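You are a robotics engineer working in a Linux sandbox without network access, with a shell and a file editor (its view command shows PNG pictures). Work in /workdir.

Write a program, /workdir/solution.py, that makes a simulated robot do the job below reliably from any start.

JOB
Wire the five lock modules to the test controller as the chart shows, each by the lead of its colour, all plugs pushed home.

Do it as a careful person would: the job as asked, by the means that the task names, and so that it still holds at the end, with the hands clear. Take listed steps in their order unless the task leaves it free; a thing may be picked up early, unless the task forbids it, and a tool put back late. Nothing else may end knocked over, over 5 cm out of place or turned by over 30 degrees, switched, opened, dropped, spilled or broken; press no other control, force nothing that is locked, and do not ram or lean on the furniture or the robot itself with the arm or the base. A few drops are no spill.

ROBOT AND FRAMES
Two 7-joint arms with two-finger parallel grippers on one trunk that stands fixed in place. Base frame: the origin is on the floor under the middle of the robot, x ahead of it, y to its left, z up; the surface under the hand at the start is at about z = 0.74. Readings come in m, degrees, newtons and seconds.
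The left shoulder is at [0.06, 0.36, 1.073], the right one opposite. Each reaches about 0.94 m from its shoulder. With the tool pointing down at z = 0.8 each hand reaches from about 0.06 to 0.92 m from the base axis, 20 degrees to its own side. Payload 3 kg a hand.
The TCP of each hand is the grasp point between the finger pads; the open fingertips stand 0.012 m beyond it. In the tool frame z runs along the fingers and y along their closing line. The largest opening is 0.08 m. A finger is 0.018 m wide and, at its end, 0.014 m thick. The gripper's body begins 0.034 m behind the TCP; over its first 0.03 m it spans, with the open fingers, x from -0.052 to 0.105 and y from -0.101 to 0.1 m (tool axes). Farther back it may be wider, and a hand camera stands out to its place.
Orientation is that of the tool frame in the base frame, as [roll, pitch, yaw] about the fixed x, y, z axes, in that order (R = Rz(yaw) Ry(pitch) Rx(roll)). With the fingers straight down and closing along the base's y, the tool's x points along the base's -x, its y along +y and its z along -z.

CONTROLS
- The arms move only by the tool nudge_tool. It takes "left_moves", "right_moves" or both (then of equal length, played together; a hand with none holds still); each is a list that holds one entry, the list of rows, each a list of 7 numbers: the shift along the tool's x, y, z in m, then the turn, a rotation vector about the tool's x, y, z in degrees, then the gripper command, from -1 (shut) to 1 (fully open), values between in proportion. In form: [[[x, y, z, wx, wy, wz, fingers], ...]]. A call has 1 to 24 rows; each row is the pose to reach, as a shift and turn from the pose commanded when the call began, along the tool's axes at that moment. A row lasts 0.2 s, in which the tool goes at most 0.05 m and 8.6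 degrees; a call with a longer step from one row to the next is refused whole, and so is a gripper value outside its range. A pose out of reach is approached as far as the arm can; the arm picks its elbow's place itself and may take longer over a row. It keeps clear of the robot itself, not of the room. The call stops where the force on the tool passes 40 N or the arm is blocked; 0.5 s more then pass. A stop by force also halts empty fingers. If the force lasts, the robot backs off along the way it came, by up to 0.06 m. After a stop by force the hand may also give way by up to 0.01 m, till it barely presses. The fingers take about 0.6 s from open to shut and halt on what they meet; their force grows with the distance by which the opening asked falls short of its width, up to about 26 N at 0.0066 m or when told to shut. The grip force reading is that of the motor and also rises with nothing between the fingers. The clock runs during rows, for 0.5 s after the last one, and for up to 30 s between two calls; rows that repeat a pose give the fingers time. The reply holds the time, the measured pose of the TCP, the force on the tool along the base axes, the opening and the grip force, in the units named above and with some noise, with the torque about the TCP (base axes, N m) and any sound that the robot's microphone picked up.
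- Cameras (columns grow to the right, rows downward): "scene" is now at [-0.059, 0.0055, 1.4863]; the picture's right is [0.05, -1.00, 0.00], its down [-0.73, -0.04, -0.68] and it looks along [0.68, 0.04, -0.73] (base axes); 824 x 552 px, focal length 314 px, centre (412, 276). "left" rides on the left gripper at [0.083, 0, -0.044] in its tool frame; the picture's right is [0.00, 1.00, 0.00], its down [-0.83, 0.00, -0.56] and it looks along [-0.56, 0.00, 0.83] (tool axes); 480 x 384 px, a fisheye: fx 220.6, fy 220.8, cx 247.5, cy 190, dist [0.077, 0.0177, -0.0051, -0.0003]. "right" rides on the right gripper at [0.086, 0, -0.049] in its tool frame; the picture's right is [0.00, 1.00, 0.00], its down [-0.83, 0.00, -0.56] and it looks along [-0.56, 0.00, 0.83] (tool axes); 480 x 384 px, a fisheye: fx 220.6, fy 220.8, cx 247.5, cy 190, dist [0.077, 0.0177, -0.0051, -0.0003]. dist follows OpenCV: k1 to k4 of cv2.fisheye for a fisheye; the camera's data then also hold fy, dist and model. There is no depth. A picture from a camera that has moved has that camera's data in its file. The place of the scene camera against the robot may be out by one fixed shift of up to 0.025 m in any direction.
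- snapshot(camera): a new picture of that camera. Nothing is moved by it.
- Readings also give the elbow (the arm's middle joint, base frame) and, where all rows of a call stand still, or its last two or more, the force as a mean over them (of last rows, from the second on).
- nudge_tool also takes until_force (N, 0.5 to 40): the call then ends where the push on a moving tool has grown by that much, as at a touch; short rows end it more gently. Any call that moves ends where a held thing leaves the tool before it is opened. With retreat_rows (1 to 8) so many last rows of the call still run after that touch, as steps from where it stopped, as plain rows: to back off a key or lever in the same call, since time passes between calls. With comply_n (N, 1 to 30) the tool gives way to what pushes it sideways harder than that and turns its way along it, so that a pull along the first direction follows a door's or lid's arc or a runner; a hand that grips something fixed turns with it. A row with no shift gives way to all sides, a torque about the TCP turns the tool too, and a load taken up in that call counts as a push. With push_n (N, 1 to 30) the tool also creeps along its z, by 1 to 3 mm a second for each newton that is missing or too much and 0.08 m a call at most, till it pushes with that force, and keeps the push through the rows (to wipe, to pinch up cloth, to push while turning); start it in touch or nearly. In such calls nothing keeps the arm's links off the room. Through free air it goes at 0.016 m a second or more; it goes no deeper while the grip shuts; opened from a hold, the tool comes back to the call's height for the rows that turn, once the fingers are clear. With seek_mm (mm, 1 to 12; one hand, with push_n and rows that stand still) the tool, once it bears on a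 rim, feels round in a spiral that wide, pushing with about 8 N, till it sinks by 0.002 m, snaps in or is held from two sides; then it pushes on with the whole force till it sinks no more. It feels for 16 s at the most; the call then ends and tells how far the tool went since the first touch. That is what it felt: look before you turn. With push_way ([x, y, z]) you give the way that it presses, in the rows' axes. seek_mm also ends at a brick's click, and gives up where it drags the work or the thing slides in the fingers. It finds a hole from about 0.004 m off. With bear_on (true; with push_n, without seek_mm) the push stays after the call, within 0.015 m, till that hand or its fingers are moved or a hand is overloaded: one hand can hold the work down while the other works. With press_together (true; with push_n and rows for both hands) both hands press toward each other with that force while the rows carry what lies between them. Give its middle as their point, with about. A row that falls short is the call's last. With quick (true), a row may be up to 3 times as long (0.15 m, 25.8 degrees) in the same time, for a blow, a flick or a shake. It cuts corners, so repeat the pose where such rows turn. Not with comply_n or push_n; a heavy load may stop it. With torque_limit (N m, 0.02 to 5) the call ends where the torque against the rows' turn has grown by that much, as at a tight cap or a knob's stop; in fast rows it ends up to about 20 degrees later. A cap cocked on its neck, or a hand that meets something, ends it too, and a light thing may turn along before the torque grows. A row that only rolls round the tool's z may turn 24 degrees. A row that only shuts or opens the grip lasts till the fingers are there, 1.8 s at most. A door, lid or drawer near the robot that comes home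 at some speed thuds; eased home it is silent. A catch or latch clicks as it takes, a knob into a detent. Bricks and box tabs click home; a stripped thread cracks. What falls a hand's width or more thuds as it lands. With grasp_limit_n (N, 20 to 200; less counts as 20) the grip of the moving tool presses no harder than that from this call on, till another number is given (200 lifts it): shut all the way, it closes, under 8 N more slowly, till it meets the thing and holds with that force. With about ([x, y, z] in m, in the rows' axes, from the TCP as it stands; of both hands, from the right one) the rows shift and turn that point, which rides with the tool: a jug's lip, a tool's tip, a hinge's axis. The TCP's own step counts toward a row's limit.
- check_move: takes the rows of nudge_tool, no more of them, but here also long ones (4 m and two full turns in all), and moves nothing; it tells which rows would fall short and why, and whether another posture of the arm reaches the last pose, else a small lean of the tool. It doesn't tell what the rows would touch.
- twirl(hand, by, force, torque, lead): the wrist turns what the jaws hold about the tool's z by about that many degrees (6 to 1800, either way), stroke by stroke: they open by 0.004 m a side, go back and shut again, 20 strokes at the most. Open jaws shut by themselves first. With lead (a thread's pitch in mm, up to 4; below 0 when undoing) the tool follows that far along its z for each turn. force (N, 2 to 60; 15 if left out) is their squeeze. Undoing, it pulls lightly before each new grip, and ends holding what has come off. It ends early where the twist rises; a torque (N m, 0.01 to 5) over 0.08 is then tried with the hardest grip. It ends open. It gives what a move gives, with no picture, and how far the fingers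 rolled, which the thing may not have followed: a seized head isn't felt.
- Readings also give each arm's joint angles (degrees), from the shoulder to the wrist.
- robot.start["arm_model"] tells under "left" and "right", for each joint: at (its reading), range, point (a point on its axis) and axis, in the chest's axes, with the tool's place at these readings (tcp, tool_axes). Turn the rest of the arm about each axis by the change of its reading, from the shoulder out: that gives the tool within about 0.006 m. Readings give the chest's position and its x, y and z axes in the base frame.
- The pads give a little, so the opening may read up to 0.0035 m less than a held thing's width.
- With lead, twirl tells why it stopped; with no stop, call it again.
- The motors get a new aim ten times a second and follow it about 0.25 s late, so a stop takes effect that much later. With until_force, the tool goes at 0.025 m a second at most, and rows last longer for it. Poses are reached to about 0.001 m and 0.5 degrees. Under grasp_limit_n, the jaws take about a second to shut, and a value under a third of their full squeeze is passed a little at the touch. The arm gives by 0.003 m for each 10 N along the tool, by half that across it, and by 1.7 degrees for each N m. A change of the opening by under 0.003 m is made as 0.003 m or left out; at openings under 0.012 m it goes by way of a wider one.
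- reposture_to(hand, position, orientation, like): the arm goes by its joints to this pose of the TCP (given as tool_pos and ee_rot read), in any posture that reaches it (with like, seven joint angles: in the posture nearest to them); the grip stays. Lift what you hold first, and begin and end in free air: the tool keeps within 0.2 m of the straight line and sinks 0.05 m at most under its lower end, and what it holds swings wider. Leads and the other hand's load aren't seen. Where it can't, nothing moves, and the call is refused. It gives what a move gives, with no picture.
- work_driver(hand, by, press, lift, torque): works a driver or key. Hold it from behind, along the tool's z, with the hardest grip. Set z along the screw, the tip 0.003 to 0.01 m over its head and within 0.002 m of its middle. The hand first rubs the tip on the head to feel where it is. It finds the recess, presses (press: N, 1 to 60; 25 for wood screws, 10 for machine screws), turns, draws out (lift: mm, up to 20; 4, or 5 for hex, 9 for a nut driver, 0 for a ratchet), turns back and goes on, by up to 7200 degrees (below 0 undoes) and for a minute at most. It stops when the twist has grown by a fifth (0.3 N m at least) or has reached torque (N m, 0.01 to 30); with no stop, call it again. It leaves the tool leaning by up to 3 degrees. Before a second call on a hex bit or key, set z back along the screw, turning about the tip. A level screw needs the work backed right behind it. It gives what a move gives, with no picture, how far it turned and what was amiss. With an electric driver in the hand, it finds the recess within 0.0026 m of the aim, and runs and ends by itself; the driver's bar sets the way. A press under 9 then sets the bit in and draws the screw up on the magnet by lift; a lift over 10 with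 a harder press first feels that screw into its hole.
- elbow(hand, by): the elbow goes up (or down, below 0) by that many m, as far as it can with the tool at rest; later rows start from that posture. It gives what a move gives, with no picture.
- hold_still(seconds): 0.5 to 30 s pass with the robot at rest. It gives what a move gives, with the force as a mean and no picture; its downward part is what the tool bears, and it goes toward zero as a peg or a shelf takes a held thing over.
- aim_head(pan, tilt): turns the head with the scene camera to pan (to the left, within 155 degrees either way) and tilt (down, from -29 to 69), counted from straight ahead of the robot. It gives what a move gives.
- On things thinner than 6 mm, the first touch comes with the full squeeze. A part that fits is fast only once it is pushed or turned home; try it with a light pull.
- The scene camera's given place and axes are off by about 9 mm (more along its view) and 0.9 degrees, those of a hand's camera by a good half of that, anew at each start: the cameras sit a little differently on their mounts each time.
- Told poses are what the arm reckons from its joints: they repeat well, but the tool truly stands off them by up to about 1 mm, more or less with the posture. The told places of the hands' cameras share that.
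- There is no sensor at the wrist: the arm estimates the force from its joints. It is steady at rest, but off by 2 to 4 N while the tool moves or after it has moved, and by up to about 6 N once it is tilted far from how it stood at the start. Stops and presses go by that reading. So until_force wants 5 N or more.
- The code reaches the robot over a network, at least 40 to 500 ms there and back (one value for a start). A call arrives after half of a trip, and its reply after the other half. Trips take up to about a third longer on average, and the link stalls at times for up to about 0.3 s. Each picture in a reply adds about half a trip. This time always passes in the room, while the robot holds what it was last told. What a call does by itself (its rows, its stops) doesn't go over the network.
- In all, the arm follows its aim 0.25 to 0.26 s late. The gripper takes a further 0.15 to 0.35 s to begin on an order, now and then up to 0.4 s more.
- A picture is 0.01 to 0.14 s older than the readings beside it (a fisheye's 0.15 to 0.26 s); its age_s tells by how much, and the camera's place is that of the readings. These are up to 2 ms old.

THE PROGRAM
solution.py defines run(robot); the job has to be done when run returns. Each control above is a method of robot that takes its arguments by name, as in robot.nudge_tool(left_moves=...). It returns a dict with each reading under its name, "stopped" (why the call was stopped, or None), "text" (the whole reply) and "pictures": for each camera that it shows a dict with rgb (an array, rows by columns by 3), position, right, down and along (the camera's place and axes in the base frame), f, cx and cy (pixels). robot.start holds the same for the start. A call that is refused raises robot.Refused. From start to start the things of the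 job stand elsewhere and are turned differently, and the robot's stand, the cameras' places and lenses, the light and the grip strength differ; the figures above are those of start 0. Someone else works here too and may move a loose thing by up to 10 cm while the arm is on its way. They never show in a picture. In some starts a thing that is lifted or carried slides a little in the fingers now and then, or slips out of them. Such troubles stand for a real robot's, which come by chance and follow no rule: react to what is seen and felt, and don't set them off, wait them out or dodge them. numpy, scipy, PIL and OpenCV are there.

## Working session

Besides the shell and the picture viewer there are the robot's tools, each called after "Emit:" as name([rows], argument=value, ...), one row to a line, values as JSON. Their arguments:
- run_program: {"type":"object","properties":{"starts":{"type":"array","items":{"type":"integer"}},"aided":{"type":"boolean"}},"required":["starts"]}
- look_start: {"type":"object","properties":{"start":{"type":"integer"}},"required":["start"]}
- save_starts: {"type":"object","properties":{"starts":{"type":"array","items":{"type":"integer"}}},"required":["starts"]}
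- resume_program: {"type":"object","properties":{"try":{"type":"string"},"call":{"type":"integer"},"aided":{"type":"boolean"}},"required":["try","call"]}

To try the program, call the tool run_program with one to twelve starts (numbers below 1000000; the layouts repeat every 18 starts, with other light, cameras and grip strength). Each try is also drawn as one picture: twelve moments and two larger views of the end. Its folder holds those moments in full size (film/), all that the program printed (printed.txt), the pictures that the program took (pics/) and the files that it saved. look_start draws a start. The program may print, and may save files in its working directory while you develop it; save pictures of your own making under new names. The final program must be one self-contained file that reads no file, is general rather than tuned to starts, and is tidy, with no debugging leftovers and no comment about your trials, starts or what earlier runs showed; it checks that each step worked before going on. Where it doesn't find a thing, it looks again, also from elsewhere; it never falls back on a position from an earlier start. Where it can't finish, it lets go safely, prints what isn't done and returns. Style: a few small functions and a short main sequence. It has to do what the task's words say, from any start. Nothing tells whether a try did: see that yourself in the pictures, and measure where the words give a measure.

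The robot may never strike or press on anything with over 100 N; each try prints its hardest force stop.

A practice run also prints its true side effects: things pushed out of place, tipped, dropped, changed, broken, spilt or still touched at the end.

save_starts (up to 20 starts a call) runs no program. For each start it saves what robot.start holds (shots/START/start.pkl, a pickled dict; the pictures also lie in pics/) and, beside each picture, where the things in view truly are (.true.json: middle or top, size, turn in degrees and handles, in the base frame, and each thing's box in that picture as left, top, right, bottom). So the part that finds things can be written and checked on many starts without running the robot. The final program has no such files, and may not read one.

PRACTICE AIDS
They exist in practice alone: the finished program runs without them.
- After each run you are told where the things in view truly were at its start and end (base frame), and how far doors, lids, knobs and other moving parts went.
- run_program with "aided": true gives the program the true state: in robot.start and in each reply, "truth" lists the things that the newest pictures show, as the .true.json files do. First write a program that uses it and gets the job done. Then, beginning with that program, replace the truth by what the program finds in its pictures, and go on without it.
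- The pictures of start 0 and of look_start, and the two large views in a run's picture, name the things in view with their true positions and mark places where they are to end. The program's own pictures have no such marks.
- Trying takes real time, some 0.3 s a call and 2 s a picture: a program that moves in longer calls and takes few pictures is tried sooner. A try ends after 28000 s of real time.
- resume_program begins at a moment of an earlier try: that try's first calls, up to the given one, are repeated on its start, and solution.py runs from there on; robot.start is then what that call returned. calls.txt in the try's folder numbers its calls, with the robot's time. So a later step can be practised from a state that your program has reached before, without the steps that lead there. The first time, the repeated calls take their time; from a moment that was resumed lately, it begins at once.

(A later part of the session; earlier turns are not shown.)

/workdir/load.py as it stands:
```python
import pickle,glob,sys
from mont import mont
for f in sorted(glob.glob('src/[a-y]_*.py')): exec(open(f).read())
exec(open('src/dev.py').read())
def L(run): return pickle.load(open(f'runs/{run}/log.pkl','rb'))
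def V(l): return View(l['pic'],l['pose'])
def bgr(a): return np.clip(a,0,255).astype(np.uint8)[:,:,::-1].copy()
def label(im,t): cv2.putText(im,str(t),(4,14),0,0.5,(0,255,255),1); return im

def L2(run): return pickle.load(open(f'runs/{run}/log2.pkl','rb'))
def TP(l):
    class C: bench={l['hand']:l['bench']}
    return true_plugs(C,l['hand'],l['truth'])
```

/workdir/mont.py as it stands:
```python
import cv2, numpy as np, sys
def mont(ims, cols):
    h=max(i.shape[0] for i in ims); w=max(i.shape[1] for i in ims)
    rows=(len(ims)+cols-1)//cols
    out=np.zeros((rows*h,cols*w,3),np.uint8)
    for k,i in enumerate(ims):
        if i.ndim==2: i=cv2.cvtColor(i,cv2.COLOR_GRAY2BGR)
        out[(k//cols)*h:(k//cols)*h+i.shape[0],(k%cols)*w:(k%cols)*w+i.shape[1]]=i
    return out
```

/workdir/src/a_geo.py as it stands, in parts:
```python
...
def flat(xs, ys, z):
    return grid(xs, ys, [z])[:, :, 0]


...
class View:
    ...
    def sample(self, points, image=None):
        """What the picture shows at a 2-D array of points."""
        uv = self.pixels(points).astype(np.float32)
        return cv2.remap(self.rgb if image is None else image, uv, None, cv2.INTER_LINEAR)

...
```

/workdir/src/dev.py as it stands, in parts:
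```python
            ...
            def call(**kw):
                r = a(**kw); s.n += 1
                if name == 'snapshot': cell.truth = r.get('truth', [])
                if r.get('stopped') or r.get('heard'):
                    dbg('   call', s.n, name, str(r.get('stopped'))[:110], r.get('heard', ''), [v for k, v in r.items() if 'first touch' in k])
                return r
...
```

Emit:
run_program(starts=[0,4,5,14,16,9], aided=true)

```text
start 0: the program ran to its end; ended at 410 s after 222 calls; force stops 0; side effects: none; picture: runs/009_start0/film.png
truly, at the start (base frame, m): white lead middle [0.595, -0.122, 0.742]; white plug middle [0.611, 0.138, 0.746], turned -4.0 degrees; white plug middle [0.576, -0.382, 0.746], turned 176.0 degrees; red lead middle [0.502, -0.064, 0.742]; red plug middle [0.498, 0.197, 0.746], turned 1.0 degrees; red plug middle [0.502, -0.324, 0.746], turned -179.0 degrees; blue lead middle [0.667, -0.12, 0.742]; blue plug middle [0.688, 0.14, 0.746], turned -5.0 degrees; blue plug middle [0.642, -0.379, 0.746], turned 175.0 degrees; green lead middle [0.578, -0.026, 0.742]; green plug middle [0.584, 0.237, 0.746], turned -2.0 degrees; green plug middle [0.569, -0.289, 0.746], turned 178.0 degrees; yellow lead middle [0.646, 0.066, 0.742]; yellow plug middle [0.646, 0.326, 0.746], turned 0.0 degrees; yellow plug middle [0.643, -0.195, 0.746], turned 180.0 degrees; wiring chart middle [0.939, -0.122, 0.923], turned -87.0 degrees
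truly, at the end (base frame, m): white lead middle [0.659, 0.078, 0.754]; white plug middle [0.73, 0.236, 0.776], turned 90.0 degrees; white plug middle [0.73, 0.03, 0.776], turned -91.0 degrees; red lead middle [0.613, -0.067, 0.755]; red plug middle [0.731, 0.072, 0.776], turned -90.0 degrees; red plug middle [0.731, -0.17, 0.776], turned -90.0 degrees; blue lead middle [0.662, -0.022, 0.758]; blue plug middle [0.73, 0.146, 0.776], turned -89.0 degrees; blue plug middle [0.729, -0.055, 0.777], turned -88.0 degrees; green lead middle [0.624, -0.135, 0.758]; green plug middle [0.733, -0.096, 0.776], turned -90.0 degrees; green plug middle [0.733, -0.253, 0.776], turned -90.0 degrees; yellow lead middle [0.661, -0.135, 0.756]; yellow plug middle [0.731, -0.012, 0.776], turned -90.0 degrees; yellow plug middle [0.731, -0.336, 0.776], turned -90.0 degrees; wiring chart middle [0.939, -0.122, 0.923], turned -87.0 degrees
[409.2] DONE 10 []

start 4: the program ran to its end; ended at 670 s after 308 calls; force stops 0; side effects: none; picture: runs/009_start4/film.png
truly, at the start (base frame, m): white lead middle [0.459, -0.063, 0.742]; white plug middle [0.448, 0.197, 0.746], turned 2.0 degrees; white plug middle [0.466, -0.323, 0.746], turned -178.0 degrees; red lead middle [0.398, -0.068, 0.742]; red plug middle [0.385, 0.193, 0.746], turned 3.0 degrees; red plug middle [0.409, -0.328, 0.746], turned -177.0 degrees; blue lead middle [0.555, -0.039, 0.742]; blue plug middle [0.555, 0.221, 0.746], turned 0.0 degrees; blue plug middle [0.553, -0.3, 0.746], turned 180.0 degrees; green lead middle [0.42, 0.154, 0.742]; green plug middle [0.422, 0.417, 0.746], turned -1.0 degrees; green plug middle [0.414, -0.109, 0.746], turned 179.0 degrees; yellow lead middle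 [0.514, 0.004, 0.742]; yellow plug middle [0.521, 0.264, 0.746], turned -2.0 degrees; yellow plug middle [0.503, -0.257, 0.746], turned 178.0 degrees; wiring chart middle [0.795, -0.048, 0.923], turned -88.0 degrees
truly, at the end (base frame, m): white lead middle [0.477, 0.046, 0.747]; white plug middle [0.49, 0.202, 0.746], turned 147.0 degrees; white plug middle [0.58, 0.08, 0.776], turned -90.0 degrees; red lead middle [0.461, 0.022, 0.753]; red plug middle [0.58, 0.121, 0.776], turned -89.0 degrees; red plug middle [0.581, -0.12, 0.776], turned -90.0 degrees; blue lead middle [0.555, -0.039, 0.742]; blue plug middle [0.555, 0.221, 0.746], turned 0.0 degrees; blue plug middle [0.553, -0.3, 0.746], turned 180.0 degrees; green lead middle [0.425, 0.001, 0.751]; green plug middle [0.583, -0.046, 0.776], turned -90.0 degrees; green plug middle [0.419, -0.124, 0.748], turned 46.0 degrees; yellow lead middle [0.502, 0.027, 0.748]; yellow plug middle [0.473, 0.26, 0.753], turned 9.0 degrees; yellow plug middle [0.518, -0.229, 0.748], turned -5.0 degrees; wiring chart middle [0.795, -0.048, 0.923], turned -88.0 degrees
[668.0] DONE 4 ['DOOR', 'FINGER', 'J3', 'J4', 'KEYPAD', 'POWER']

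start 5: the program ran to its end; ended at 504 s after 239 calls; force stops 0; side effects: none; picture: runs/009_start5/film.png
truly, at the start (base frame, m): white lead middle [0.6, -0.159, 0.743]; white plug middle [0.574, 0.1, 0.746], turned 5.0 degrees; white plug middle [0.621, -0.418, 0.746], turned -175.0 degrees; red lead middle [0.489, -0.125, 0.742]; red plug middle [0.477, 0.131, 0.746], turned 9.0 degrees; red plug middle [0.487, -0.383, 0.746], turned 179.0 degrees; blue lead middle [0.659, -0.072, 0.742]; blue plug middle [0.657, 0.188, 0.746], turned 0.0 degrees; blue plug middle [0.656, -0.333, 0.746], turned 180.0 degrees; green lead middle [0.475, -0.028, 0.743]; green plug middle [0.506, 0.23, 0.746], turned -5.0 degrees; green plug middle [0.464, -0.287, 0.746], turned -180.0 degrees; yellow lead middle [0.571, -0.042, 0.742]; yellow plug middle [0.619, 0.214, 0.746], turned -8.0 degrees; yellow plug middle [0.518, -0.297, 0.746], turned 169.0 degrees; wiring chart middle [0.876, -0.075, 0.923], turned -88.0 degrees
truly, at the end (base frame, m): white lead middle [0.585, 0.086, 0.754]; white plug middle [0.68, 0.236, 0.776], turned -90.0 degrees; white plug middle [0.68, 0.03, 0.776], turned -90.0 degrees; red lead middle [0.591, -0.032, 0.762]; red plug middle [0.681, 0.072, 0.776], turned -90.0 degrees; red plug middle [0.681, -0.17, 0.776], turned -90.0 degrees; blue lead middle [0.611, -0.001, 0.756]; blue plug middle [0.679, 0.145, 0.777], turned -86.0 degrees; blue plug middle [0.68, -0.054, 0.777], turned -90.0 degrees; green lead middle [0.626, -0.098, 0.767]; green plug middle [0.683, -0.096, 0.776], turned -90.0 degrees; green plug middle [0.683, -0.253, 0.776], turned -90.0 degrees; yellow lead middle [0.594, -0.154, 0.754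]; yellow plug middle [0.681, -0.012, 0.776], turned -90.0 degrees; yellow plug middle [0.681, -0.336, 0.776], turned -90.0 degrees; wiring chart middle [0.876, -0.075, 0.923], turned -88.0 degrees
[502.2] DONE 10 []

start 14: the program ran to its end; ended at 354 s after 208 calls; force stops 0; side effects: none; picture: runs/009_start14/film.png
truly, at the start (base frame, m): white lead middle [0.484, -0.146, 0.743]; white plug middle [0.464, 0.112, 0.746], turned 5.0 degrees; white plug middle [0.496, -0.403, 0.746], turned -180.0 degrees; red lead middle [0.435, -0.159, 0.745]; red plug middle [0.451, 0.09, 0.746], turned 16.0 degrees; red plug middle [0.4, -0.414, 0.746], turned 180.0 degrees; blue lead middle [0.528, -0.105, 0.742]; blue plug middle [0.52, 0.156, 0.746], turned 2.0 degrees; blue plug middle [0.533, -0.365, 0.746], turned -178.0 degrees; green lead middle [0.403, 0.022, 0.742]; green plug middle [0.375, 0.282, 0.746], turned 6.0 degrees; green plug middle [0.429, -0.237, 0.746], turned -179.0 degrees; yellow lead middle [0.477, 0.012, 0.744]; yellow plug middle [0.474, 0.273, 0.746], turned 0.0 degrees; yellow plug middle [0.456, -0.246, 0.746], turned 168.0 degrees; wiring chart middle [0.855, 0.021, 0.923], turned -98.0 degrees
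truly, at the end (base frame, m): white lead middle [0.526, 0.051, 0.764]; white plug middle [0.58, 0.235, 0.776], turned -88.0 degrees; white plug middle [0.58, 0.029, 0.776], turned -87.0 degrees; red lead middle [0.499, -0.03, 0.756]; red plug middle [0.581, 0.072, 0.776], turned -90.0 degrees; red plug middle [0.58, -0.17, 0.776], turned -92.0 degrees; blue lead middle [0.522, -0.054, 0.756]; blue plug middle [0.541, 0.141, 0.749], turned -62.0 degrees; blue plug middle [0.58, -0.055, 0.777], turned -88.0 degrees; green lead middle [0.505, -0.101, 0.759]; green plug middle [0.583, -0.096, 0.776], turned -90.0 degrees; green plug middle [0.582, -0.253, 0.776], turned -92.0 degrees; yellow lead middle [0.517, -0.137, 0.759]; yellow plug middle [0.581, -0.012, 0.776], turned -90.0 degrees; yellow plug middle [0.581, -0.336, 0.776], turned 89.0 degrees; wiring chart middle [0.855, 0.021, 0.923], turned -98.0 degrees
Stopped: no plug can be taken
[353.3] DONE 9 ['KEYPAD']

start 16: the program ran to its end; ended at 503 s after 273 calls; force stops 0; side effects: none; picture: runs/009_start16/film.png
truly, at the start (base frame, m): white lead middle [0.669, -0.116, 0.743]; white plug middle [0.655, 0.145, 0.746], turned 3.0 degrees; white plug middle [0.68, -0.376, 0.746], turned -177.0 degrees; red lead middle [0.502, -0.056, 0.742]; red plug middle [0.483, 0.204, 0.746], turned 4.0 degrees; red plug middle [0.517, -0.316, 0.746], turned -176.0 degrees; blue lead middle [0.593, -0.031, 0.742]; blue plug middle [0.577, 0.229, 0.746], turned 3.0 degrees; blue plug middle [0.605, -0.291, 0.746], turned -177.0 degrees; green lead middle [0.539, 0.135, 0.742]; green plug middle [0.538, 0.398, 0.746], turned 0.0 degrees; green plug middle [0.537, -0.128, 0.746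], turned -180.0 degrees; yellow lead middle [0.621, 0.081, 0.742]; yellow plug middle [0.623, 0.341, 0.746], turned -2.0 degrees; yellow plug middle [0.641, -0.179, 0.746], turned -168.0 degrees; wiring chart middle [0.89, 0.053, 0.923], turned -88.0 degrees
truly, at the end (base frame, m): white lead middle [0.648, -0.084, 0.748]; white plug middle [0.574, 0.161, 0.748], turned 24.0 degrees; white plug middle [0.676, -0.342, 0.746], turned 180.0 degrees; red lead middle [0.491, -0.057, 0.742]; red plug middle [0.481, 0.202, 0.746], turned -13.0 degrees; red plug middle [0.517, -0.316, 0.746], turned -177.0 degrees; blue lead middle [0.564, 0.067, 0.753]; blue plug middle [0.68, 0.195, 0.776], turned -89.0 degrees; blue plug middle [0.68, -0.004, 0.776], turned -90.0 degrees; green lead middle [0.548, 0.007, 0.754]; green plug middle [0.683, -0.046, 0.776], turned -90.0 degrees; green plug middle [0.547, -0.13, 0.748], turned 27.0 degrees; yellow lead middle [0.609, 0.009, 0.751]; yellow plug middle [0.681, 0.038, 0.776], turned -90.0 degrees; yellow plug middle [0.558, -0.201, 0.748], turned -20.0 degrees; wiring chart middle [0.89, 0.053, 0.923], turned -88.0 degrees
[501.2] DONE 4 ['DOOR', 'FINGER', 'J1', 'J2', 'MOTOR', 'POWER']

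start 9: the program ran to its end; ended at 541 s after 285 calls; force stops 1, the hardest at 61 N; side effects: none; picture: runs/009_start9/film.png
truly, at the start (base frame, m): white lead middle [0.493, -0.227, 0.743]; white plug middle [0.463, 0.03, 0.746], turned 9.0 degrees; white plug middle [0.523, -0.485, 0.746], turned -171.0 degrees; red lead middle [0.43, -0.232, 0.742]; red plug middle [0.387, 0.025, 0.746], turned 9.0 degrees; red plug middle [0.469, -0.49, 0.746], turned -171.0 degrees; blue lead middle [0.546, -0.126, 0.742]; blue plug middle [0.546, 0.134, 0.746], turned 0.0 degrees; blue plug middle [0.542, -0.387, 0.746], turned 180.0 degrees; green lead middle [0.452, -0.012, 0.742]; green plug middle [0.464, 0.251, 0.746], turned -2.0 degrees; green plug middle [0.453, -0.274, 0.746], turned -173.0 degrees; yellow lead middle [0.461, -0.079, 0.744]; yellow plug middle [0.43, 0.163, 0.746], turned 31.0 degrees; yellow plug middle [0.481, -0.332, 0.746], turned -163.0 degrees; wiring chart middle [0.808, -0.115, 0.923], turned -86.0 degrees
truly, at the end (base frame, m): white lead middle [0.496, -0.144, 0.758]; white plug middle [0.427, -0.06, 0.749], turned 79.0 degrees; white plug middle [0.479, -0.123, 0.751], turned -124.0 degrees; red lead middle [0.459, -0.118, 0.761]; red plug middle [0.58, 0.022, 0.776], turned -90.0 degrees; red plug middle [0.58, -0.221, 0.776], turned -88.0 degrees; blue lead middle [0.502, -0.097, 0.75]; blue plug middle [0.58, 0.095, 0.776], turned -86.0 degrees; blue plug middle [0.444, -0.191, 0.75], turned -132.0 degrees; green lead middle [0.485, -0.157, 0.764]; green plug middle [0.583, -0.146, 0.776], turned -90.0 degrees; green plug middle [0.583, -0.303, 0.776], turned -91.0 degrees; yellow lead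 middle [0.482, -0.134, 0.748]; yellow plug middle [0.58, -0.062, 0.776], turned -89.0 degrees; yellow plug middle [0.5, -0.341, 0.746], turned 15.0 degrees; wiring chart middle [0.808, -0.115, 0.923], turned -86.0 degrees
[540.0] DONE 6 ['FINGER', 'J2', 'J4', 'POWER']
```

```bash
cd /workdir && grep -v "opts\|survey" runs/009_start4/log.txt | cut -c1-150 | sed -n 8,130p
```

```text
[ 24.2] cal left 15 0.09539 [1.9,-3.8,-7.4] [-0.5134,-0.0154,-0.7965] [593.9,38.3,740.8] 0.08058
[ 24.2] cal right 16 0.09191 [3.7,1.2,-0.7] [0.0678,-0.7147,-0.6911] [594.4,37.7,740.] 0.03193
[ 35.9] close #12 J1 1.12 (1.1 2.3 0.8 h-1 p-0)
[ 35.9] grip J1 left (0, 0) 0.05836 True
[ 40.8] down [0.0688,0.4838,0.3508]
[ 42.3] width 0.0145
[ 47.7] held #13 (-1.9 0.9 0.8 h0 p5)
[ 67.9] pushed J1 short 4.091  0.0145
[ 70.2] held #14 (-0.7 1.2 2.0 h0 p-3)
[ 72.5]    call 33 nudge_tool stopped in row 2 (left hand): it sank and bears again, or is held from two sides; the commanded pose is now th  [[0.0164
[ 81.0] pushed J1 short -5.1  0.0145
[ 83.5] held #15 (7.2 1.2 1.6 h0 p5)
[104.5] pushed J1 short -4.435  0.0145
[105.6] lay [-0.22,0.156,0.006] 90
[124.5] close #18 J1 1.08 (1.4 2.4 0.8 h0 p-0)
[124.5] grip J1 left (0, -0.012) 0.096 True
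[130.2] down [0.2634,0.1967,-0.3492]
[131.7] width 0.0147
[136.8] held #19 (-1.6 0.9 -0.0 h-1 p1)
[139.3]    call 56 nudge_tool stopped in row 2 (left hand): it sank and bears again, or is held from two sides; the commanded pose is now th snap [[0.
[143.9] pushed J1 short 0.9601 snap 0.0147
[156.6] close #22 MOTOR 0.99 (-0.0 0.6 -0.0 h-0 p-0)
[156.6] grip MOTOR right (0, 0) 0 True
[161.5] down [0.0165,0.1211,-0.5688]
[163.0] width 0.0147
[168.1] held #23 (0.6 -0.7 0.3 h-0 p-0)
[170.4]    call 71 nudge_tool stopped in row 2 (right hand): it sank and bears again, or is held from two sides; the commanded pose is now t  [[0.0043
[180.1] pushed MOTOR short 3.832  0.0147
[182.5] held #24 (0.6 0.1 0.6 h-0 p-2)
[184.8]    call 76 nudge_tool stopped in row 2 (right hand): it sank and bears again, or is held from two sides; the commanded pose is now t snap [[0.
[189.2] pushed MOTOR short 0.03191 snap 0.0147
[201.3] close #27 J2 1.39 (0.4 0.6 -0.0 h-0 p-0)
[201.3] grip J2 right (0, 0) 0 True
[207.0] down [-0.5289,0.5833,-0.0688]
[208.5] width 0.0147
[214.1] held #28 (0.6 0.0 0.3 h-0 p-0)
[216.5]    call 91 nudge_tool stopped in row 2 (right hand): it sank and bears again, or is held from two sides; the commanded pose is now t snap [[0.
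[221.7] pushed J2 short 0.2351 snap 0.0147
[235.0] close #31 J5 1.05 (0.0 3.1 0.8 h1 p-0)
[235.0] grip J5 left (0, 0) 0 True
[240.1] down [-0.6494,-0.2634,-0.0492]
[241.6] width 0.0147
[248.3] held #32 (-1.0 1.6 -0.2 h-1 p-0)
[250.6]    call 106 nudge_tool stopped in row 2 (left hand): it sank and bears again, or is held from two sides; the commanded pose is now th snap [[0
[254.7] pushed J5 short 0.8931 snap 0.0147
[266.5] close #35 DOOR 0.65 (1.0 1.0 -2.0 h-179 p-0)
[266.5] grip DOOR right (0, 0) 0 True
[272.2] down [-0.11,-0.2362,0.3312]
[273.7] width 0.011
[283.9] close #38 DOOR 0.62 (2.0 -1.5 -2.0 h-171 p-0)
[283.9] grip DOOR right (0, 0.012) 0.096 True
[289.7] down [-0.0867,0.1843,0.2312]
[291.1] width 0.011
[301.3] close #41 DOOR 0.60 (1.8 0.3 -2.0 h-178 p-0)
[301.3] grip DOOR right (0, -0.012) 0.096 True
[307.6] down [0.0093,0.2785,-0.0688]
[309.1] width 0.011
[319.4] close #44 DOOR 0.62 (2.5 0.2 -2.0 h-176 p-0)
[319.4] grip DOOR right (0, 0.024) 0.192 True
[325.7] down [0.5803,-0.4084,-0.0688]
[328.0] width 0.011
[338.7] close #47 DOOR 0.60 (1.2 1.1 -2.0 h-179 p-0)
[338.7] grip DOOR right (0, -0.024) 0.192 True
[345.8] down [-0.5679,-0.085,0.5312]
[347.4] width 0.011
[358.0] close #50 DOOR 0.62 (1.1 0.5 -2.0 h-180 p-0)
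[358.0] grip DOOR right (0, 0.036) 0.288 True
[365.4] down [-0.6158,0.7419,0.6312]
[366.8] width 0.011
[377.4] close #53 DOOR 0.62 (0.8 0.8 -2.0 h-178 p-0)
[377.4] grip DOOR right (0, 0) 0.7 True
[383.1] down [-0.7699,0.3128,0.8312]
[384.4] width 0.011
[396.1] close #56 DOOR 0.60 (1.9 1.0 -2.0 h-179 p-0)
[396.1] grip DOOR right (0, 0.012) 0.796 True
[402.4] down [-0.0908,-0.7182,-0.4688]
[403.9] width 0.011
[414.9] close #59 DOOR 0.62 (1.9 1.0 -2.0 h-177 p-0)
[414.9] grip DOOR right (0, -0.012) 0.796 True
[420.6] down [0.5458,0.4376,0.2312]
[422.1] width 0.011
[433.2] close #62 DOOR 0.61 (1.1 0.5 -2.0 h-179 p-0)
[433.2] grip DOOR right (0, 0.024) 0.892 True
[439.5] down [0.3031,-0.0274,0.4312]
[441.0] width 0.011
[453.1] close #65 DOOR 0.62 (1.4 -1.8 -2.0 h-178 p-0)
[453.1] grip DOOR right (0, -0.024) 0.892 True
[459.6] down [-0.2628,0.6229,-0.0688]
[461.1] width 0.011
[472.0] close #68 DOOR 0.61 (1.2 -0.6 -2.0 h-171 p-0)
[472.0] grip DOOR right (0, 0.036) 0.988 True
[479.1] down [-0.2092,0.6995,0.0312]
[480.4] width 0.011
[492.2] close #71 DOOR 0.85 (3.2 -0.1 -2.0 h179 p-0)
[492.2] grip DOOR right (180, 0) 1 False
[499.2] down [0.0179,-0.171,0.5312]
[500.7] width 0.011
[513.9] close #74 DOOR 0.84 (2.9 0.4 -2.0 h179 p-0)
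[513.9] grip DOOR right (90, 0) 1 False
[519.0] down [0.1,-0.2,1.6]
[520.5] width 0.0268
[521.8] lay [-0.16,-0.1485,0.006] -30.97
[539.1] close #77 DOOR 1.05 (5.0 -1.0 -1.2 h179 p-0)
[539.1] grip DOOR left (-90, 0) 1.1 False
[544.3] down [0.2598,0.1703,0.1621]
[545.9] width 0.0268
[547.1] lay [-0.17,-0.1505,0.006] -35.75
[563.5] close #80 J3 1.11 (2.1 3.0 0.8 h1 p-0)
[563.5] grip J3 left (-90, 0) 1.004 False
[568.5] down [0.5086,0.8117,0.3621]
[570.0] width 0.0268
[571.4] lay [-0.13,0.228,0.006] 88.79
[588.3] close #83 J3 1.16 (2.7 2.3 -0.2 h-0 p-5)
[588.3] grip J3 left (0, 0) 0 True
[593.2] down [0.0635,0.5709,1.0508]
[594.7] width 0.0147
[599.9] held #84 (0.7 2.1 -1.4 h-1 p-4)
[602.2]    call 290 nudge_tool stopped in row 2 (left hand): it sank and bears again, or is held from two sides; the commanded pose is now th  [[0.003
[618.2] pushed J3 short 4.197  0.0147
[620.6] held #85 (-0.1 2.1 -0.7 h0 p-4)
[623.0]    call 295 nudge_tool stopped in row 2 (left hand): it sank and bears again, or is held from two sides; the commanded pose is now th  [[0.003
[639.4] pushed J3 short 3.846  0.0147
[641.8] held #86 (0.7 2.3 -0.3 h0 p-5)
```

```bash
cd /workdir && cat > pushes.py <<'E'
import sys,re,glob
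for f in sorted(glob.glob(f'runs/{sys.argv[1]}_*/log.txt')):
    L=open(f).read().split('\n'); print(f); held=call=''; t0=0
    for l in L:
        if ' held #' in l: held=l.split('held')[1]; call=''; t0=float(l[1:6])
        if '   call' in l: call=re.sub(r'.*\(\w+ hand\): ','',l); call=call[:14]+' '+call[call.find('[['):]
        if ' grip ' in l: hand=l.split('grip')[1].split()[1][0]
        if 'pushed' in l: print(' ',hand,l.split('pushed')[1].replace('short',''),'|',held,call,'%.0fs'%(float(l[1:6])-t0))
E
python3 pushes.py 009
```

```text
runs/009_start0/log.txt
  r  J2  0.1377 snap 0.015 |  #13 (0.4 -0.9 0.1 h1 p-0) it sank and be [[0.0071, 0.0001, 0.0009]] 6s
  r  DOOR  0.02849 snap 0.015 |  #17 (-0.2 -0.2 -1.0 h1 p-0) it sank and be [[0.0105, 0.0, 0.0]] 6s
  l  J1  -1.778 snap 0.0147 |  #21 (-0.4 0.2 1.0 h-1 p-0) it sank and be [[0.0111, -0.0005, 0.0013]] 6s
  r  J5  -0.1653 snap 0.015 |  #25 (-0.7 -0.4 0.5 h-0 p1) it sank and be [[0.0138, 0.0009, 0.0009]] 6s
  l  J3  4.108  0.015 |  #29 (0.2 -0.5 0.6 h-1 p-0)  19s
  l  J3  2.055  0.015 |  #30 (-0.6 0.3 1.4 h0 p-4) it sank and be [[0.0084, -0.0013, 0.0041]] 8s
  l  J3  1.168 snap 0.015 |  #31 (-1.3 0.1 1.5 h0 p-1) it sank and be [[0.01, 0.0009, 0.0018]] 6s
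  l  FINGER  -0.9503 snap 0.015 |  #35 (-0.0 -0.2 1.1 h-180 p-0) it sank and be [[0.0077, 0.0002, 0.0014]] 11s
  l  KEYPAD  -2.168 snap 0.0147 |  #42 (0.8 -0.3 0.3 h-0 p-2) it sank and be [[0.008, 0.0003, 0.0004]] 11s
  r  J4  3.084  0.0147 |  #49 (1.3 -1.1 -2.3 h1 p-0)  19s
  r  J4  -1.656 snap 0.0147 |  #50 (2.6 -1.1 1.1 h-2 p-4) it sank and be [[0.0103, 0.0003, 0.0044]] 8s
  r  POWER  -0.07554 snap 0.015 |  #57 (-0.1 -0.2 -0.4 h1 p-0) it sank and be [[0.0079, 0.0, 0.0]] 6s
  r  MOTOR  0.628 snap 0.015 |  #61 (-0.7 -0.2 -0.3 h1 p-0) it sank and be [[0.007, 0.0002, 0.0006]] 6s
runs/009_start14/log.txt
  l  J3  1.692 snap 0.0147 |  #13 (-3.0 0.8 -1.1 h-1 p3) it sank and be [[0.0081, 0.0005, 0.001]] 6s
  l  J5  -0.2177 snap 0.015 |  #17 (-0.3 0.6 -0.9 h-1 p-0) it sank and be [[0.0104, 0.0004, 0.0002]] 5s
  r  MOTOR  0.307 snap 0.015 |  #21 (1.4 0.7 0.2 h-0 p-0) it sank and be [[0.0087, -0.0002, 0.0006]] 5s
  r  J4  0.07246 snap 0.015 |  #28 (0.6 0.5 0.6 h0 p-0) it sank and be [[0.0082, -0.0005, 0.0024]] 13s
  r  POWER  -4.22 snap 0.0147 |  #32 (0.5 -0.9 1.3 h180 p-0) it sank and be [[0.0134, 0.0, 0.001]] 7s
  r  DOOR  0.7044 snap 0.015 |  #36 (0.2 0.8 0.4 h0 p-0) it sank and be [[0.0103, -0.0003, 0.0007]] 6s
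  r  J2  1.237 snap 0.015 |  #46 (-1.3 1.3 -0.2 h-0 p3) it sank and be [[0.0074, -0.0006, 0.002]] 12s
  r  FINGER  -3.836 snap 0.0147 |  #50 (1.4 0.0 1.1 h-1 p2) it sank and be [[0.0124, -0.0005, 0.0017]] 10s
  r  J1  -0.1078 snap 0.015 |  #54 (1.2 0.5 0.2 h-1 p-0) it sank and be [[0.0078, 0.0003, 0.0005]] 6s
runs/009_start16/log.txt
  l  KEYPAD  -0.644 snap 0.015 |  #13 (1.0 -0.2 0.4 h-1 p-0) it sank and be [[0.0082, -0.0004, 0.0003]] 13s
  l  J5  0.05976 snap 0.0147 |  #17 (-0.2 0.1 0.9 h-1 p-0) it sank and be [[0.0094, 0.0002, -0.0002]] 6s
  r  J4  -0.716 snap 0.0147 |  #24 (0.4 0.2 1.0 h-0 p-0) it sank and be [[0.0078, 0.0, 0.0001]] 6s
  l  J3  -0.3293 snap 0.0147 |  #34 (0.3 0.1 1.1 h0 p-0) it sank and be [[0.0079, 0.0, 0.0007]] 7s
runs/009_start4/log.txt
  l  J1  4.091  0.0145 |  #13 (-1.9 0.9 0.8 h0 p5)  20s
  l  J1  -5.1  0.0145 |  #14 (-0.7 1.2 2.0 h0 p-3) it sank and be [[0.0164, 0.0006, 0.0037]] 11s
  l  J1  -4.435  0.0145 |  #15 (7.2 1.2 1.6 h0 p5)  21s
  l  J1  0.9601 snap 0.0147 |  #19 (-1.6 0.9 -0.0 h-1 p1) it sank and be [[0.008, 0.0002, 0.0011]] 7s
  r  MOTOR  3.832  0.0147 |  #23 (0.6 -0.7 0.3 h-0 p-0) it sank and be [[0.0043, 0.0003, 0.0023]] 12s
  r  MOTOR  0.03191 snap 0.0147 |  #24 (0.6 0.1 0.6 h-0 p-2) it sank and be [[0.0093, 0.0, 0.0016]] 7s
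  r  J2  0.2351 snap 0.0147 |  #28 (0.6 0.0 0.3 h-0 p-0) it sank and be [[0.0071, -0.0001, 0.0004]] 8s
  l  J5  0.8931 snap 0.0147 |  #32 (-1.0 1.6 -0.2 h-1 p-0) it sank and be [[0.0102, 0.0001, 0.0006]] 6s
  l  J3  4.197  0.0147 |  #84 (0.7 2.1 -1.4 h-1 p-4) it sank and be [[0.0037, 0.001, 0.0018]] 18s
  l  J3  3.846  0.0147 |  #85 (-0.1 2.1 -0.7 h0 p-4) it sank and be [[0.0034, 0.001, 0.0022]] 19s
  l  J3  3.912  0.0147 |  #86 (0.7 2.3 -0.3 h0 p-5) it sank and be [[0.005, 0.0019, 0.0021]] 11s
runs/009_start5/log.txt
  l  J5  -0.1469 snap 0.0148 |  #13 (-0.3 -1.5 2.5 h-1 p-0) it sank and be [[0.01, 0.0001, 0.0007]] 7s
  r  MOTOR  0.2264 snap 0.0148 |  #17 (0.0 0.0 0.4 h1 p-0) it sank and be [[0.0084, 0.0, 0.0011]] 7s
  r  DOOR  0.09222 snap 0.0148 |  #21 (0.2 -0.2 0.3 h0 p-0) it sank and be [[0.0147, 0.0008, 0.0018]] 9s
  l  KEYPAD  -1.081 snap 0.0148 |  #28 (0.7 -1.0 0.3 h-0 p-7) it sank and be [[0.0086, 0.0008, 0.0002]] 8s
  r  J4  3.752  0.0148 |  #35 (1.1 -0.1 -2.0 h1 p-7) it sank and be [[0.0037, -0.0015, 0.0009]] 13s
  r  J4  -0.1431 snap 0.0148 |  #36 (0.5 -0.6 -1.4 h-1 p-4) it sank and be [[0.0085, -0.0003, 0.0003]] 8s
  r  POWER  1.212 snap 0.0148 |  #40 (0.4 -0.5 -0.2 h0 p-0) it sank and be [[0.0077, 0.0001, 0.0002]] 7s
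  l  FINGER  -6.964 snap 0.0146 |  #44 (0.5 0.1 2.0 h-0 p-2) it sank and be [[0.0157, 0.0007, 0.0005]] 8s
  l  J1  -1.008 snap 0.0148 |  #48 (0.2 -0.2 1.9 h-1 p-0) it sank and be [[0.0083, 0.0002, 0.0002]] 7s
  r  J2  0.1473 snap 0.0148 |  #55 (1.5 -0.5 -1.3 h1 p-4) it sank and be [[0.0093, 0.0007, 0.0006]] 7s
  l  J3  -0.6339 snap 0.0146 |  #67 (1.0 -0.9 2.1 h-1 p-0) it sank and be [[0.0093, -0.0006, 0.0017]] 8s
runs/009_start9/log.txt
  l  J5  0.8995 snap 0.0147 |  #13 (-0.3 -0.1 -0.2 h-0 p-0) it sank and be [[0.0094, 0.0002, 0.0003]] 6s
  r  J3  0.8064 snap 0.0146 |  #17 (1.6 -1.7 2.7 h-1 p-0) it sank and be [[0.0097, 0.0005, 0.0023]] 6s
  r  MOTOR  1.451 snap 0.0146 |  #21 (1.6 -1.0 1.3 h0 p-0) it sank and be [[0.0073, 0.0002, 0.0004]] 6s
  l  KEYPAD  0.5026 snap 0.0147 |  #28 (0.5 -0.7 0.8 h-0 p-0) it sank and be [[0.0074, -0.0001, 0.001]] 10s
  r  J2  37.25  0.0147 |  #38 (-0.3 0.7 1.1 h-0 p-0)  15s
  r  J2  35.93  0.0147 |  #39 (-0.2 0.8 1.4 h-1 p1)  12s
  r  J2  40.11  0.0147 |  #40 (-0.6 0.3 1.8 h0 p1)  19s
  l  J1  4.407  0.0147 |  #66 (1.0 0.2 -0.1 h-1 p-0)  20s
  l  J1  0.3868 snap 0.0147 |  #67 (1.2 0.9 0.1 h0 p-1) it sank and be [[0.0077, 0.0003, 0.0013]] 11s
  r  DOOR  -0.679 snap 0.0146 |  #77 (2.8 -0.4 0.4 h1 p-0) it sank and be [[0.0113, 0.0001, 0.0006]] 6s
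```

```bash
cd /workdir && grep -v "opts\|cal \|down\|it sank\|held" runs/009_start16/log.txt | sed 's/survey \(#[0-9]*\).*MISSING/survey \1 MISSING/' | grep -v "survey #[0-9]*  " | cut -c1-170 | sed -n 4,100p; grep -c BAD runs/009_*/log.txt
```

```text
[ 30.5] close #12 KEYPAD 1.23 (1.1 -1.3 0.6 h-0 p-0)
[ 30.5] grip KEYPAD left (0, 0) 0.009155 True
[ 36.2] width 0.015
[ 54.5] pushed KEYPAD short -0.644 snap 0.015
[ 65.5] close #16 J5 1.06 (-0.4 -1.0 0.6 h0 p-0)
[ 65.5] grip J5 left (0, 0) 0 True
[ 71.3] width 0.0147
[ 82.9] pushed J5 short 0.05976 snap 0.0147
[ 94.8] close #20 J4 0.85 (0.2 -0.5 0.5 h0 p-0)
[ 94.8] grip J4 right (90, 0) 1.43 False
[100.7] width 0.0269
[101.8] lay [-0.13,-0.244,0.006] -80.94
[117.9] close #23 J4 1.14 (0.3 0.0 0.5 h-1 p-0)
[117.9] grip J4 right (0, 0) 0 True
[124.4] width 0.0147
[135.4] pushed J4 short -0.716 snap 0.0147
[146.0] close #27 DOOR 0.68 (0.8 0.5 -1.5 h-178 p-0)
[146.0] grip DOOR right (0, 0) 0 True
[152.5] width 0.0109
[162.7] close #30 J3 1.06 (0.2 1.4 0.6 h0 p-0)
[162.7] grip J3 left (-90, 0) 1.011 False
[168.6] width 0.0269
[169.7] lay [-0.13,0.3035,0.006] 88.33
[184.7] close #33 J3 1.22 (1.1 -1.2 0.6 h-1 p-0)
[184.7] grip J3 left (0, 0) 0 True
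[190.2] width 0.015
[201.9] pushed J3 short -0.3293 snap 0.0147
[211.2] close #37 POWER 0.88 (0.1 -0.6 -1.5 h179 p-0)
[211.2] grip POWER right (90, 0) 1.052 False
[217.1] width 0.0269
[218.2] lay [-0.13,-0.2365,0.006] -86.96
[234.3] close #40 POWER 0.86 (-4.1 1.2 -1.5 h-179 p-0)
[234.3] grip POWER right (0, 0) 0 True
[239.9] width 0.0109
[251.8] close #43 POWER 0.82 (-4.2 1.6 -1.5 h-178 p-0)
[251.8] grip POWER right (0, 0.012) 0.096 True
[258.4] width 0.0109
[270.2] close #46 POWER 0.81 (-4.0 0.7 -1.5 h180 p-0)
[270.2] grip POWER right (0, -0.012) 0.096 True
[276.5] width 0.0109
[288.6] close #49 POWER 0.80 (-3.5 0.6 -1.5 h-178 p-0)
[288.6] grip POWER right (0, 0.024) 0.192 True
[295.7] width 0.0109
[307.7] close #52 POWER 0.81 (-4.5 0.4 -1.5 h-178 p-0)
[307.7] grip POWER right (0, -0.024) 0.192 True
[315.3] width 0.0109
[327.1] close #55 POWER 0.84 (-4.5 0.3 -1.5 h-179 p-0)
[327.1] grip POWER right (0, 0.036) 0.288 True
[335.2] width 0.0109
[341.4] survey #56 MISSING FINGER:-38,107,94/1.1 J1:-212,164,77/1.0 MOTOR:-176,-354,-86/0.9 DOOR:-148,-167,-61/0.7!BAD(3.3 -0.2 -1.5 h-178 p-0) POWER:-133,-240,-105/0.6!B
[347.1] close #58 POWER 0.80 (-3.7 1.1 -1.5 h-178 p-0)
[347.1] grip POWER right (0, 0) 0.7 True
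[353.5] width 0.0109
[366.0] close #61 POWER 0.82 (-4.1 0.9 -1.5 h-178 p-0)
[366.0] grip POWER right (0, 0.012) 0.796 True
[372.3] width 0.0109
[378.5] survey #62 MISSING FINGER:-38,107,94/1.1 J1:-212,164,77/1.0 MOTOR:-176,-354,-86/0.9 DOOR:-148,-167,-62/0.7!BAD(3.3 -0.2 -1.5 h-179 p-0) POWER:-133,-240,-107/0.7!B
[384.1] close #64 POWER 0.84 (-3.5 0.6 -1.5 h-179 p-0)
[384.1] grip POWER right (0, -0.012) 0.796 True
[390.5] width 0.0109
[402.4] close #67 POWER 0.84 (-3.5 0.6 -1.5 h179 p-0)
[402.4] grip POWER right (0, 0.024) 0.892 True
[409.6] width 0.0109
[421.4] close #70 POWER 0.79 (-3.7 1.0 -1.5 h-179 p-0)
[421.4] grip POWER right (0, -0.024) 0.892 True
[428.6] width 0.0109
[440.8] close #73 POWER 0.82 (-3.5 0.5 -1.5 h-177 p-0)
[440.8] grip POWER right (0, 0.036) 0.988 True
[448.6] width 0.0109
[454.7] survey #74 MISSING FINGER:-38,107,93/1.2 J1:-212,164,78/1.0 MOTOR:-176,-354,-87/0.8 DOOR:-148,-167,-62/0.7!BAD(3.3 -0.2 -1.5 h-179 p-0) POWER:-134,-240,-106/0.7!B
[458.5] close #76 FINGER 1.60 (0.3 0.1 0.6 h-1 p-0)
[458.5] grip FINGER left (-90, 0) 1.051 False
[464.2] width 0.0269
[465.4] lay [-0.13,0.1225,0.006] 90
[482.9] close #79 POWER 1.17 (-1.3 0.1 -1.5 h179 p-0)
[482.9] grip POWER right (-90, 0) 1 False
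[488.7] width 0.0269
[489.9] lay [-0.135,-0.239,0.006] -107
[501.2] DONE 4 ['DOOR', 'FINGER', 'J1', 'J2', 'MOTOR', 'POWER']
runs/009_start0/log.txt:5
runs/009_start14/log.txt:10
runs/009_start16/log.txt:21
runs/009_start4/log.txt:19
runs/009_start5/log.txt:2
runs/009_start9/log.txt:21
```

```bash
cd /workdir && cat > brief.py <<'E'
import sys,re
L=open(f'runs/{sys.argv[1]}/log.txt').read().split('\n'); t0=float(sys.argv[2]) if len(sys.argv)>2 else 0; t1=float(sys.argv[3]) if len(sys.argv)>3 else 1e9
line=''
for l in L:
    if not l: continue
    t=float(l[1:l.index(']')]); b=l[l.index(']')+1:].strip()
    if not t0<=t<=t1 or b.startswith(('opts','cal ','scene','hand rig')) or 'it sank' in b: continue
    if b.startswith('survey'):
        if line: print(line)
        line='%3.0f %s%s'%(t,b.split()[1],' MISSING' if 'MISSING' in b else ''); continue
    b=re.sub(r'(\d+\.\d{3})\d+',r'\1',b)
    if b.startswith('down'):
        d=eval(b[5:]); b='' if max(map(abs,d))<1.5 else 'down '+str([round(x,1) for x in d])
    b=b.replace('close ','').replace('nudge_tool stopped in ','').replace('True','').replace('False','RELOC')
    if b.startswith('grip'): b=' '.join(b.split()[2:])
    if b: line+=' | '+b[:130]
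print(line)
E
python3 brief.py 009_start9 100; echo; python3 brief.py 009_start14 180
```

```text
 | held #21 (1.6 -1.0 1.3 h0 p-0) | pushed MOTOR short 1.451 snap 0.014
112 #22 | #24 KEYPAD 1.02 (1.1 -0.0 -0.1 h-1 p-0) | left (-90, 0) 1.043 RELOC | width 0.026 | lay [-0.13,0.197,0.006] 89.23
134 #25 MISSING | #27 KEYPAD 1.18 (0.1 -1.6 -0.1 h-0 p-0) | left (0, 0) 0 | width 0.014 | held #28 (0.5 -0.7 0.8 h-0 p-0) | pushed KEYPAD short 0.502 snap 0.014
166 #29 | #31 J4 1.06 (1.1 -0.3 1.1 h-1 p-0) | right (90, 0) 1.494 RELOC | width 0.026 | lay [-0.23,-0.215,0.006] -89.89
188 #32 | #34 J4 0.59 (3.4 2.0 -3.1 h-35 p-15) | left (0, 0) 0.1 | down [11.9, 74.1, 74.0]
201 #35 MISSING | #37 J2 0.95 (-0.5 2.0 1.1 h0 p-0) | right (0, 0) 0 | width 0.014 | held #38 (-0.3 0.7 1.1 h-0 p-0) | pushed J2 short 37.25  0.014 | held #39 (-0.2 0.8 1.4 h-1 p1) | pushed J2 short 35.93  0.014 | held #40 (-0.6 0.3 1.8 h0 p1) | pushed J2 short 40.11  0.014 | lay [-0.18,-0.141,0.006] -80.96
280 #41 MISSING | #43 J4 NOT SEEN | left (0, 0.012) 0.196
288 #44 MISSING | #46 J4 NOT SEEN | left (0, -0.012) 0.196
294 #47 MISSING | #49 FINGER 0.83 (1.9 -5.3 -1.9 h22 p2) | right (180, 0) 1.1 RELOC | call 158 row 21 (right hand): the force on the tool changed by as much as was asked; the commanded pose now   [] | down [-0.1, -0.5, 4.0]
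312 #50 MISSING | #52 FINGER 0.71 (13.0 8.6 -2.1 h92 p-0) | left (0, 0) 0 | call 166 row 3 (left hand): the force on the tool changed by as much as was asked; the commanded pose now li  [] | down [-1.0, -0.3, 15.3]
326 #53 MISSING | #55 FINGER NOT SEEN | right (0, 0.012) 0.270
335 #56 MISSING | #58 J4 0.61 (2.7 1.3 -3.1 h-35 p-11) | left (0, 0.024) 0.292 | down [-4.9, 78.1, 71.1]
348 #59 MISSING | #61 J4 1.07 (-0.4 0.5 -1.9 h1 p-11) | right (0, -0.024) 0.192 | width 0.014 | held #62 (-0.5 0.4 -1.5 h-1 p-11) | call 196 row 6 (right hand): the force on the tool passed its limit at 61 N (the readings are from after the  [] | lay [-0.2,-0.226,0.006] -90 | call 199 row 19 (right hand): the force on the tool changed by as much as was asked; the commanded pose now   []
393 #63 | #65 J1 0.92 (0.5 -0.0 -0.1 h-0 p-0) | left (0, 0) 0 | width 0.014 | held #66 (1.0 0.2 -0.1 h-1 p-0) | pushed J1 short 4.407  0.014 | held #67 (1.2 0.9 0.1 h0 p-1) | pushed J1 short 0.386 snap 0.014
444 #68 | #70 FINGER 1.25 (1.8 -2.3 0.1 h2 p-2) | right (0, -0.012) 0.744 | down [-5.1, -69.7, 55.5]
459 #71 MISSING | #73 FINGER 1.38 (1.2 -1.4 0.1 h2 p-2) | right (0, 0) 1.017 | down [-5.2, -64.3, 56.7]
469 #74 | #76 DOOR 1.12 (-1.7 0.4 1.1 h1 p-0) | right (0, 0.036) 1.227 | width 0.014 | held #77 (2.8 -0.4 0.4 h1 p-0) | pushed DOOR short -0.679 snap 0.014
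500 #78 MISSING | #80 J2 1.00 (7.4 -2.6 -6.1 h-57 p-12) | left (0, -0.012) 0.209 | call 261 row 4 (left hand): the force on the tool changed by as much as was asked; the commanded pose now li  [] | down [-0.3, 11.3, 13.6]
514 #81 MISSING | #83 J2 0.97 (5.6 0.2 -5.1 h-53 p-9) | left (0, 0.012) 0.096 | width 0.011
526 #84 MISSING | #86 J2 0.99 (5.0 -3.4 -6.1 h-43 p-14) | left (0, -0.024) 0.192 | width 0.011
540 #87 MISSING | DONE 6 ['FINGER', 'J2', 'J4', 'POWER']

180 #33 | #35 DOOR 0.95 (-0.2 1.0 0.2 h0 p-0) | right (0, 0) 0 | width 0.015 | held #36 (0.2 0.8 0.4 h0 p-0) | pushed DOOR short 0.704 snap 0.015
205 #37 | #39 J2 1.38 (0.2 -0.2 0.2 h1 p-0) | right (90, 0) 1 RELOC | width 0.027 | lay [-0.13,-0.391,0.006] -89.36 | call 128 row 1 (right hand): the held thing left the tool; the commanded pose is now the measured one  []
221 #40 | #42 J2 1.33 (0.8 0.8 0.2 h3 p-0) | right (90, 0) 1.7 RELOC | width 0.027 | lay [-0.13,-0.395,0.006] -81.26
241 #43 | #45 J2 1.35 (-0.2 0.4 0.2 h1 p-0) | right (0, 0) 0 | width 0.015 | held #46 (-1.3 1.3 -0.2 h-0 p3) | pushed J2 short 1.237 snap 0.015
274 #47 | #49 FINGER 1.52 (1.6 -0.7 0.2 h1 p-0) | right (0, 0) 0.100 | down [-0.6, 2.2, 4.0] | width 0.014 | held #50 (1.4 0.0 1.1 h-1 p2) | pushed FINGER short -3.836 snap 0.014
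306 #51 | #53 J1 1.19 (1.5 -0.6 0.2 h0 p-0) | right (0, 0) 0.1 | width 0.015 | held #54 (1.2 0.5 0.2 h-1 p-0) | pushed J1 short -0.107 snap 0.015
335 #55
338 #57 | #59 KEYPAD 0.90 (-0.7 2.1 -3.9 h67 p-5) | left (-90, 0) 1.033 RELOC | call 198 row 6 (left hand): the force on the tool changed by as much as was asked; the commanded pose now li  [] | down [0.1, -0.4, 8.7]
349 #60 MISSING
351 #62
353 #64 | DONE 9 ['KEYPAD']
```

```bash
cd /workdir && cat > orth.py <<'E'
# usage: orth.py run k [run k ...]  -> merged survey orthos in v/a.png
exec(open('load.py').read())
a=sys.argv[1:]; ims=[]; cache={}
for r,k in zip(a[::2],a[1::2]):
    g=cache.setdefault(r,None) or L(r); cache[r]=g; k=int(k)
    if k<0: k=[i for i,l in enumerate(g) if l['tag']=='survey' and l['hand']=='left'][k]
    xs=np.arange(0.03,-0.30,-0.0012)
    im=np.hstack([bgr(V(g[k]).sample(flat(xs,np.arange(0.40,-0.02,-0.0012),0.006))),bgr(V(g[k+1]).sample(flat(xs,np.arange(-0.02,-0.46,-0.0012),0.006)))])
    ims.append(label(im,f'{r} #{k} t={g[k]["time"]:.0f}'))
cv2.imwrite('v/a.png',mont(ims,2 if len(ims)>1 else 1))
E
python3 orth.py 009_start9 35 009_start9 -1 009_start14 -1 009_start0 32 009_start5 -4 009_start16 -1
```

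```text
(no output)
```

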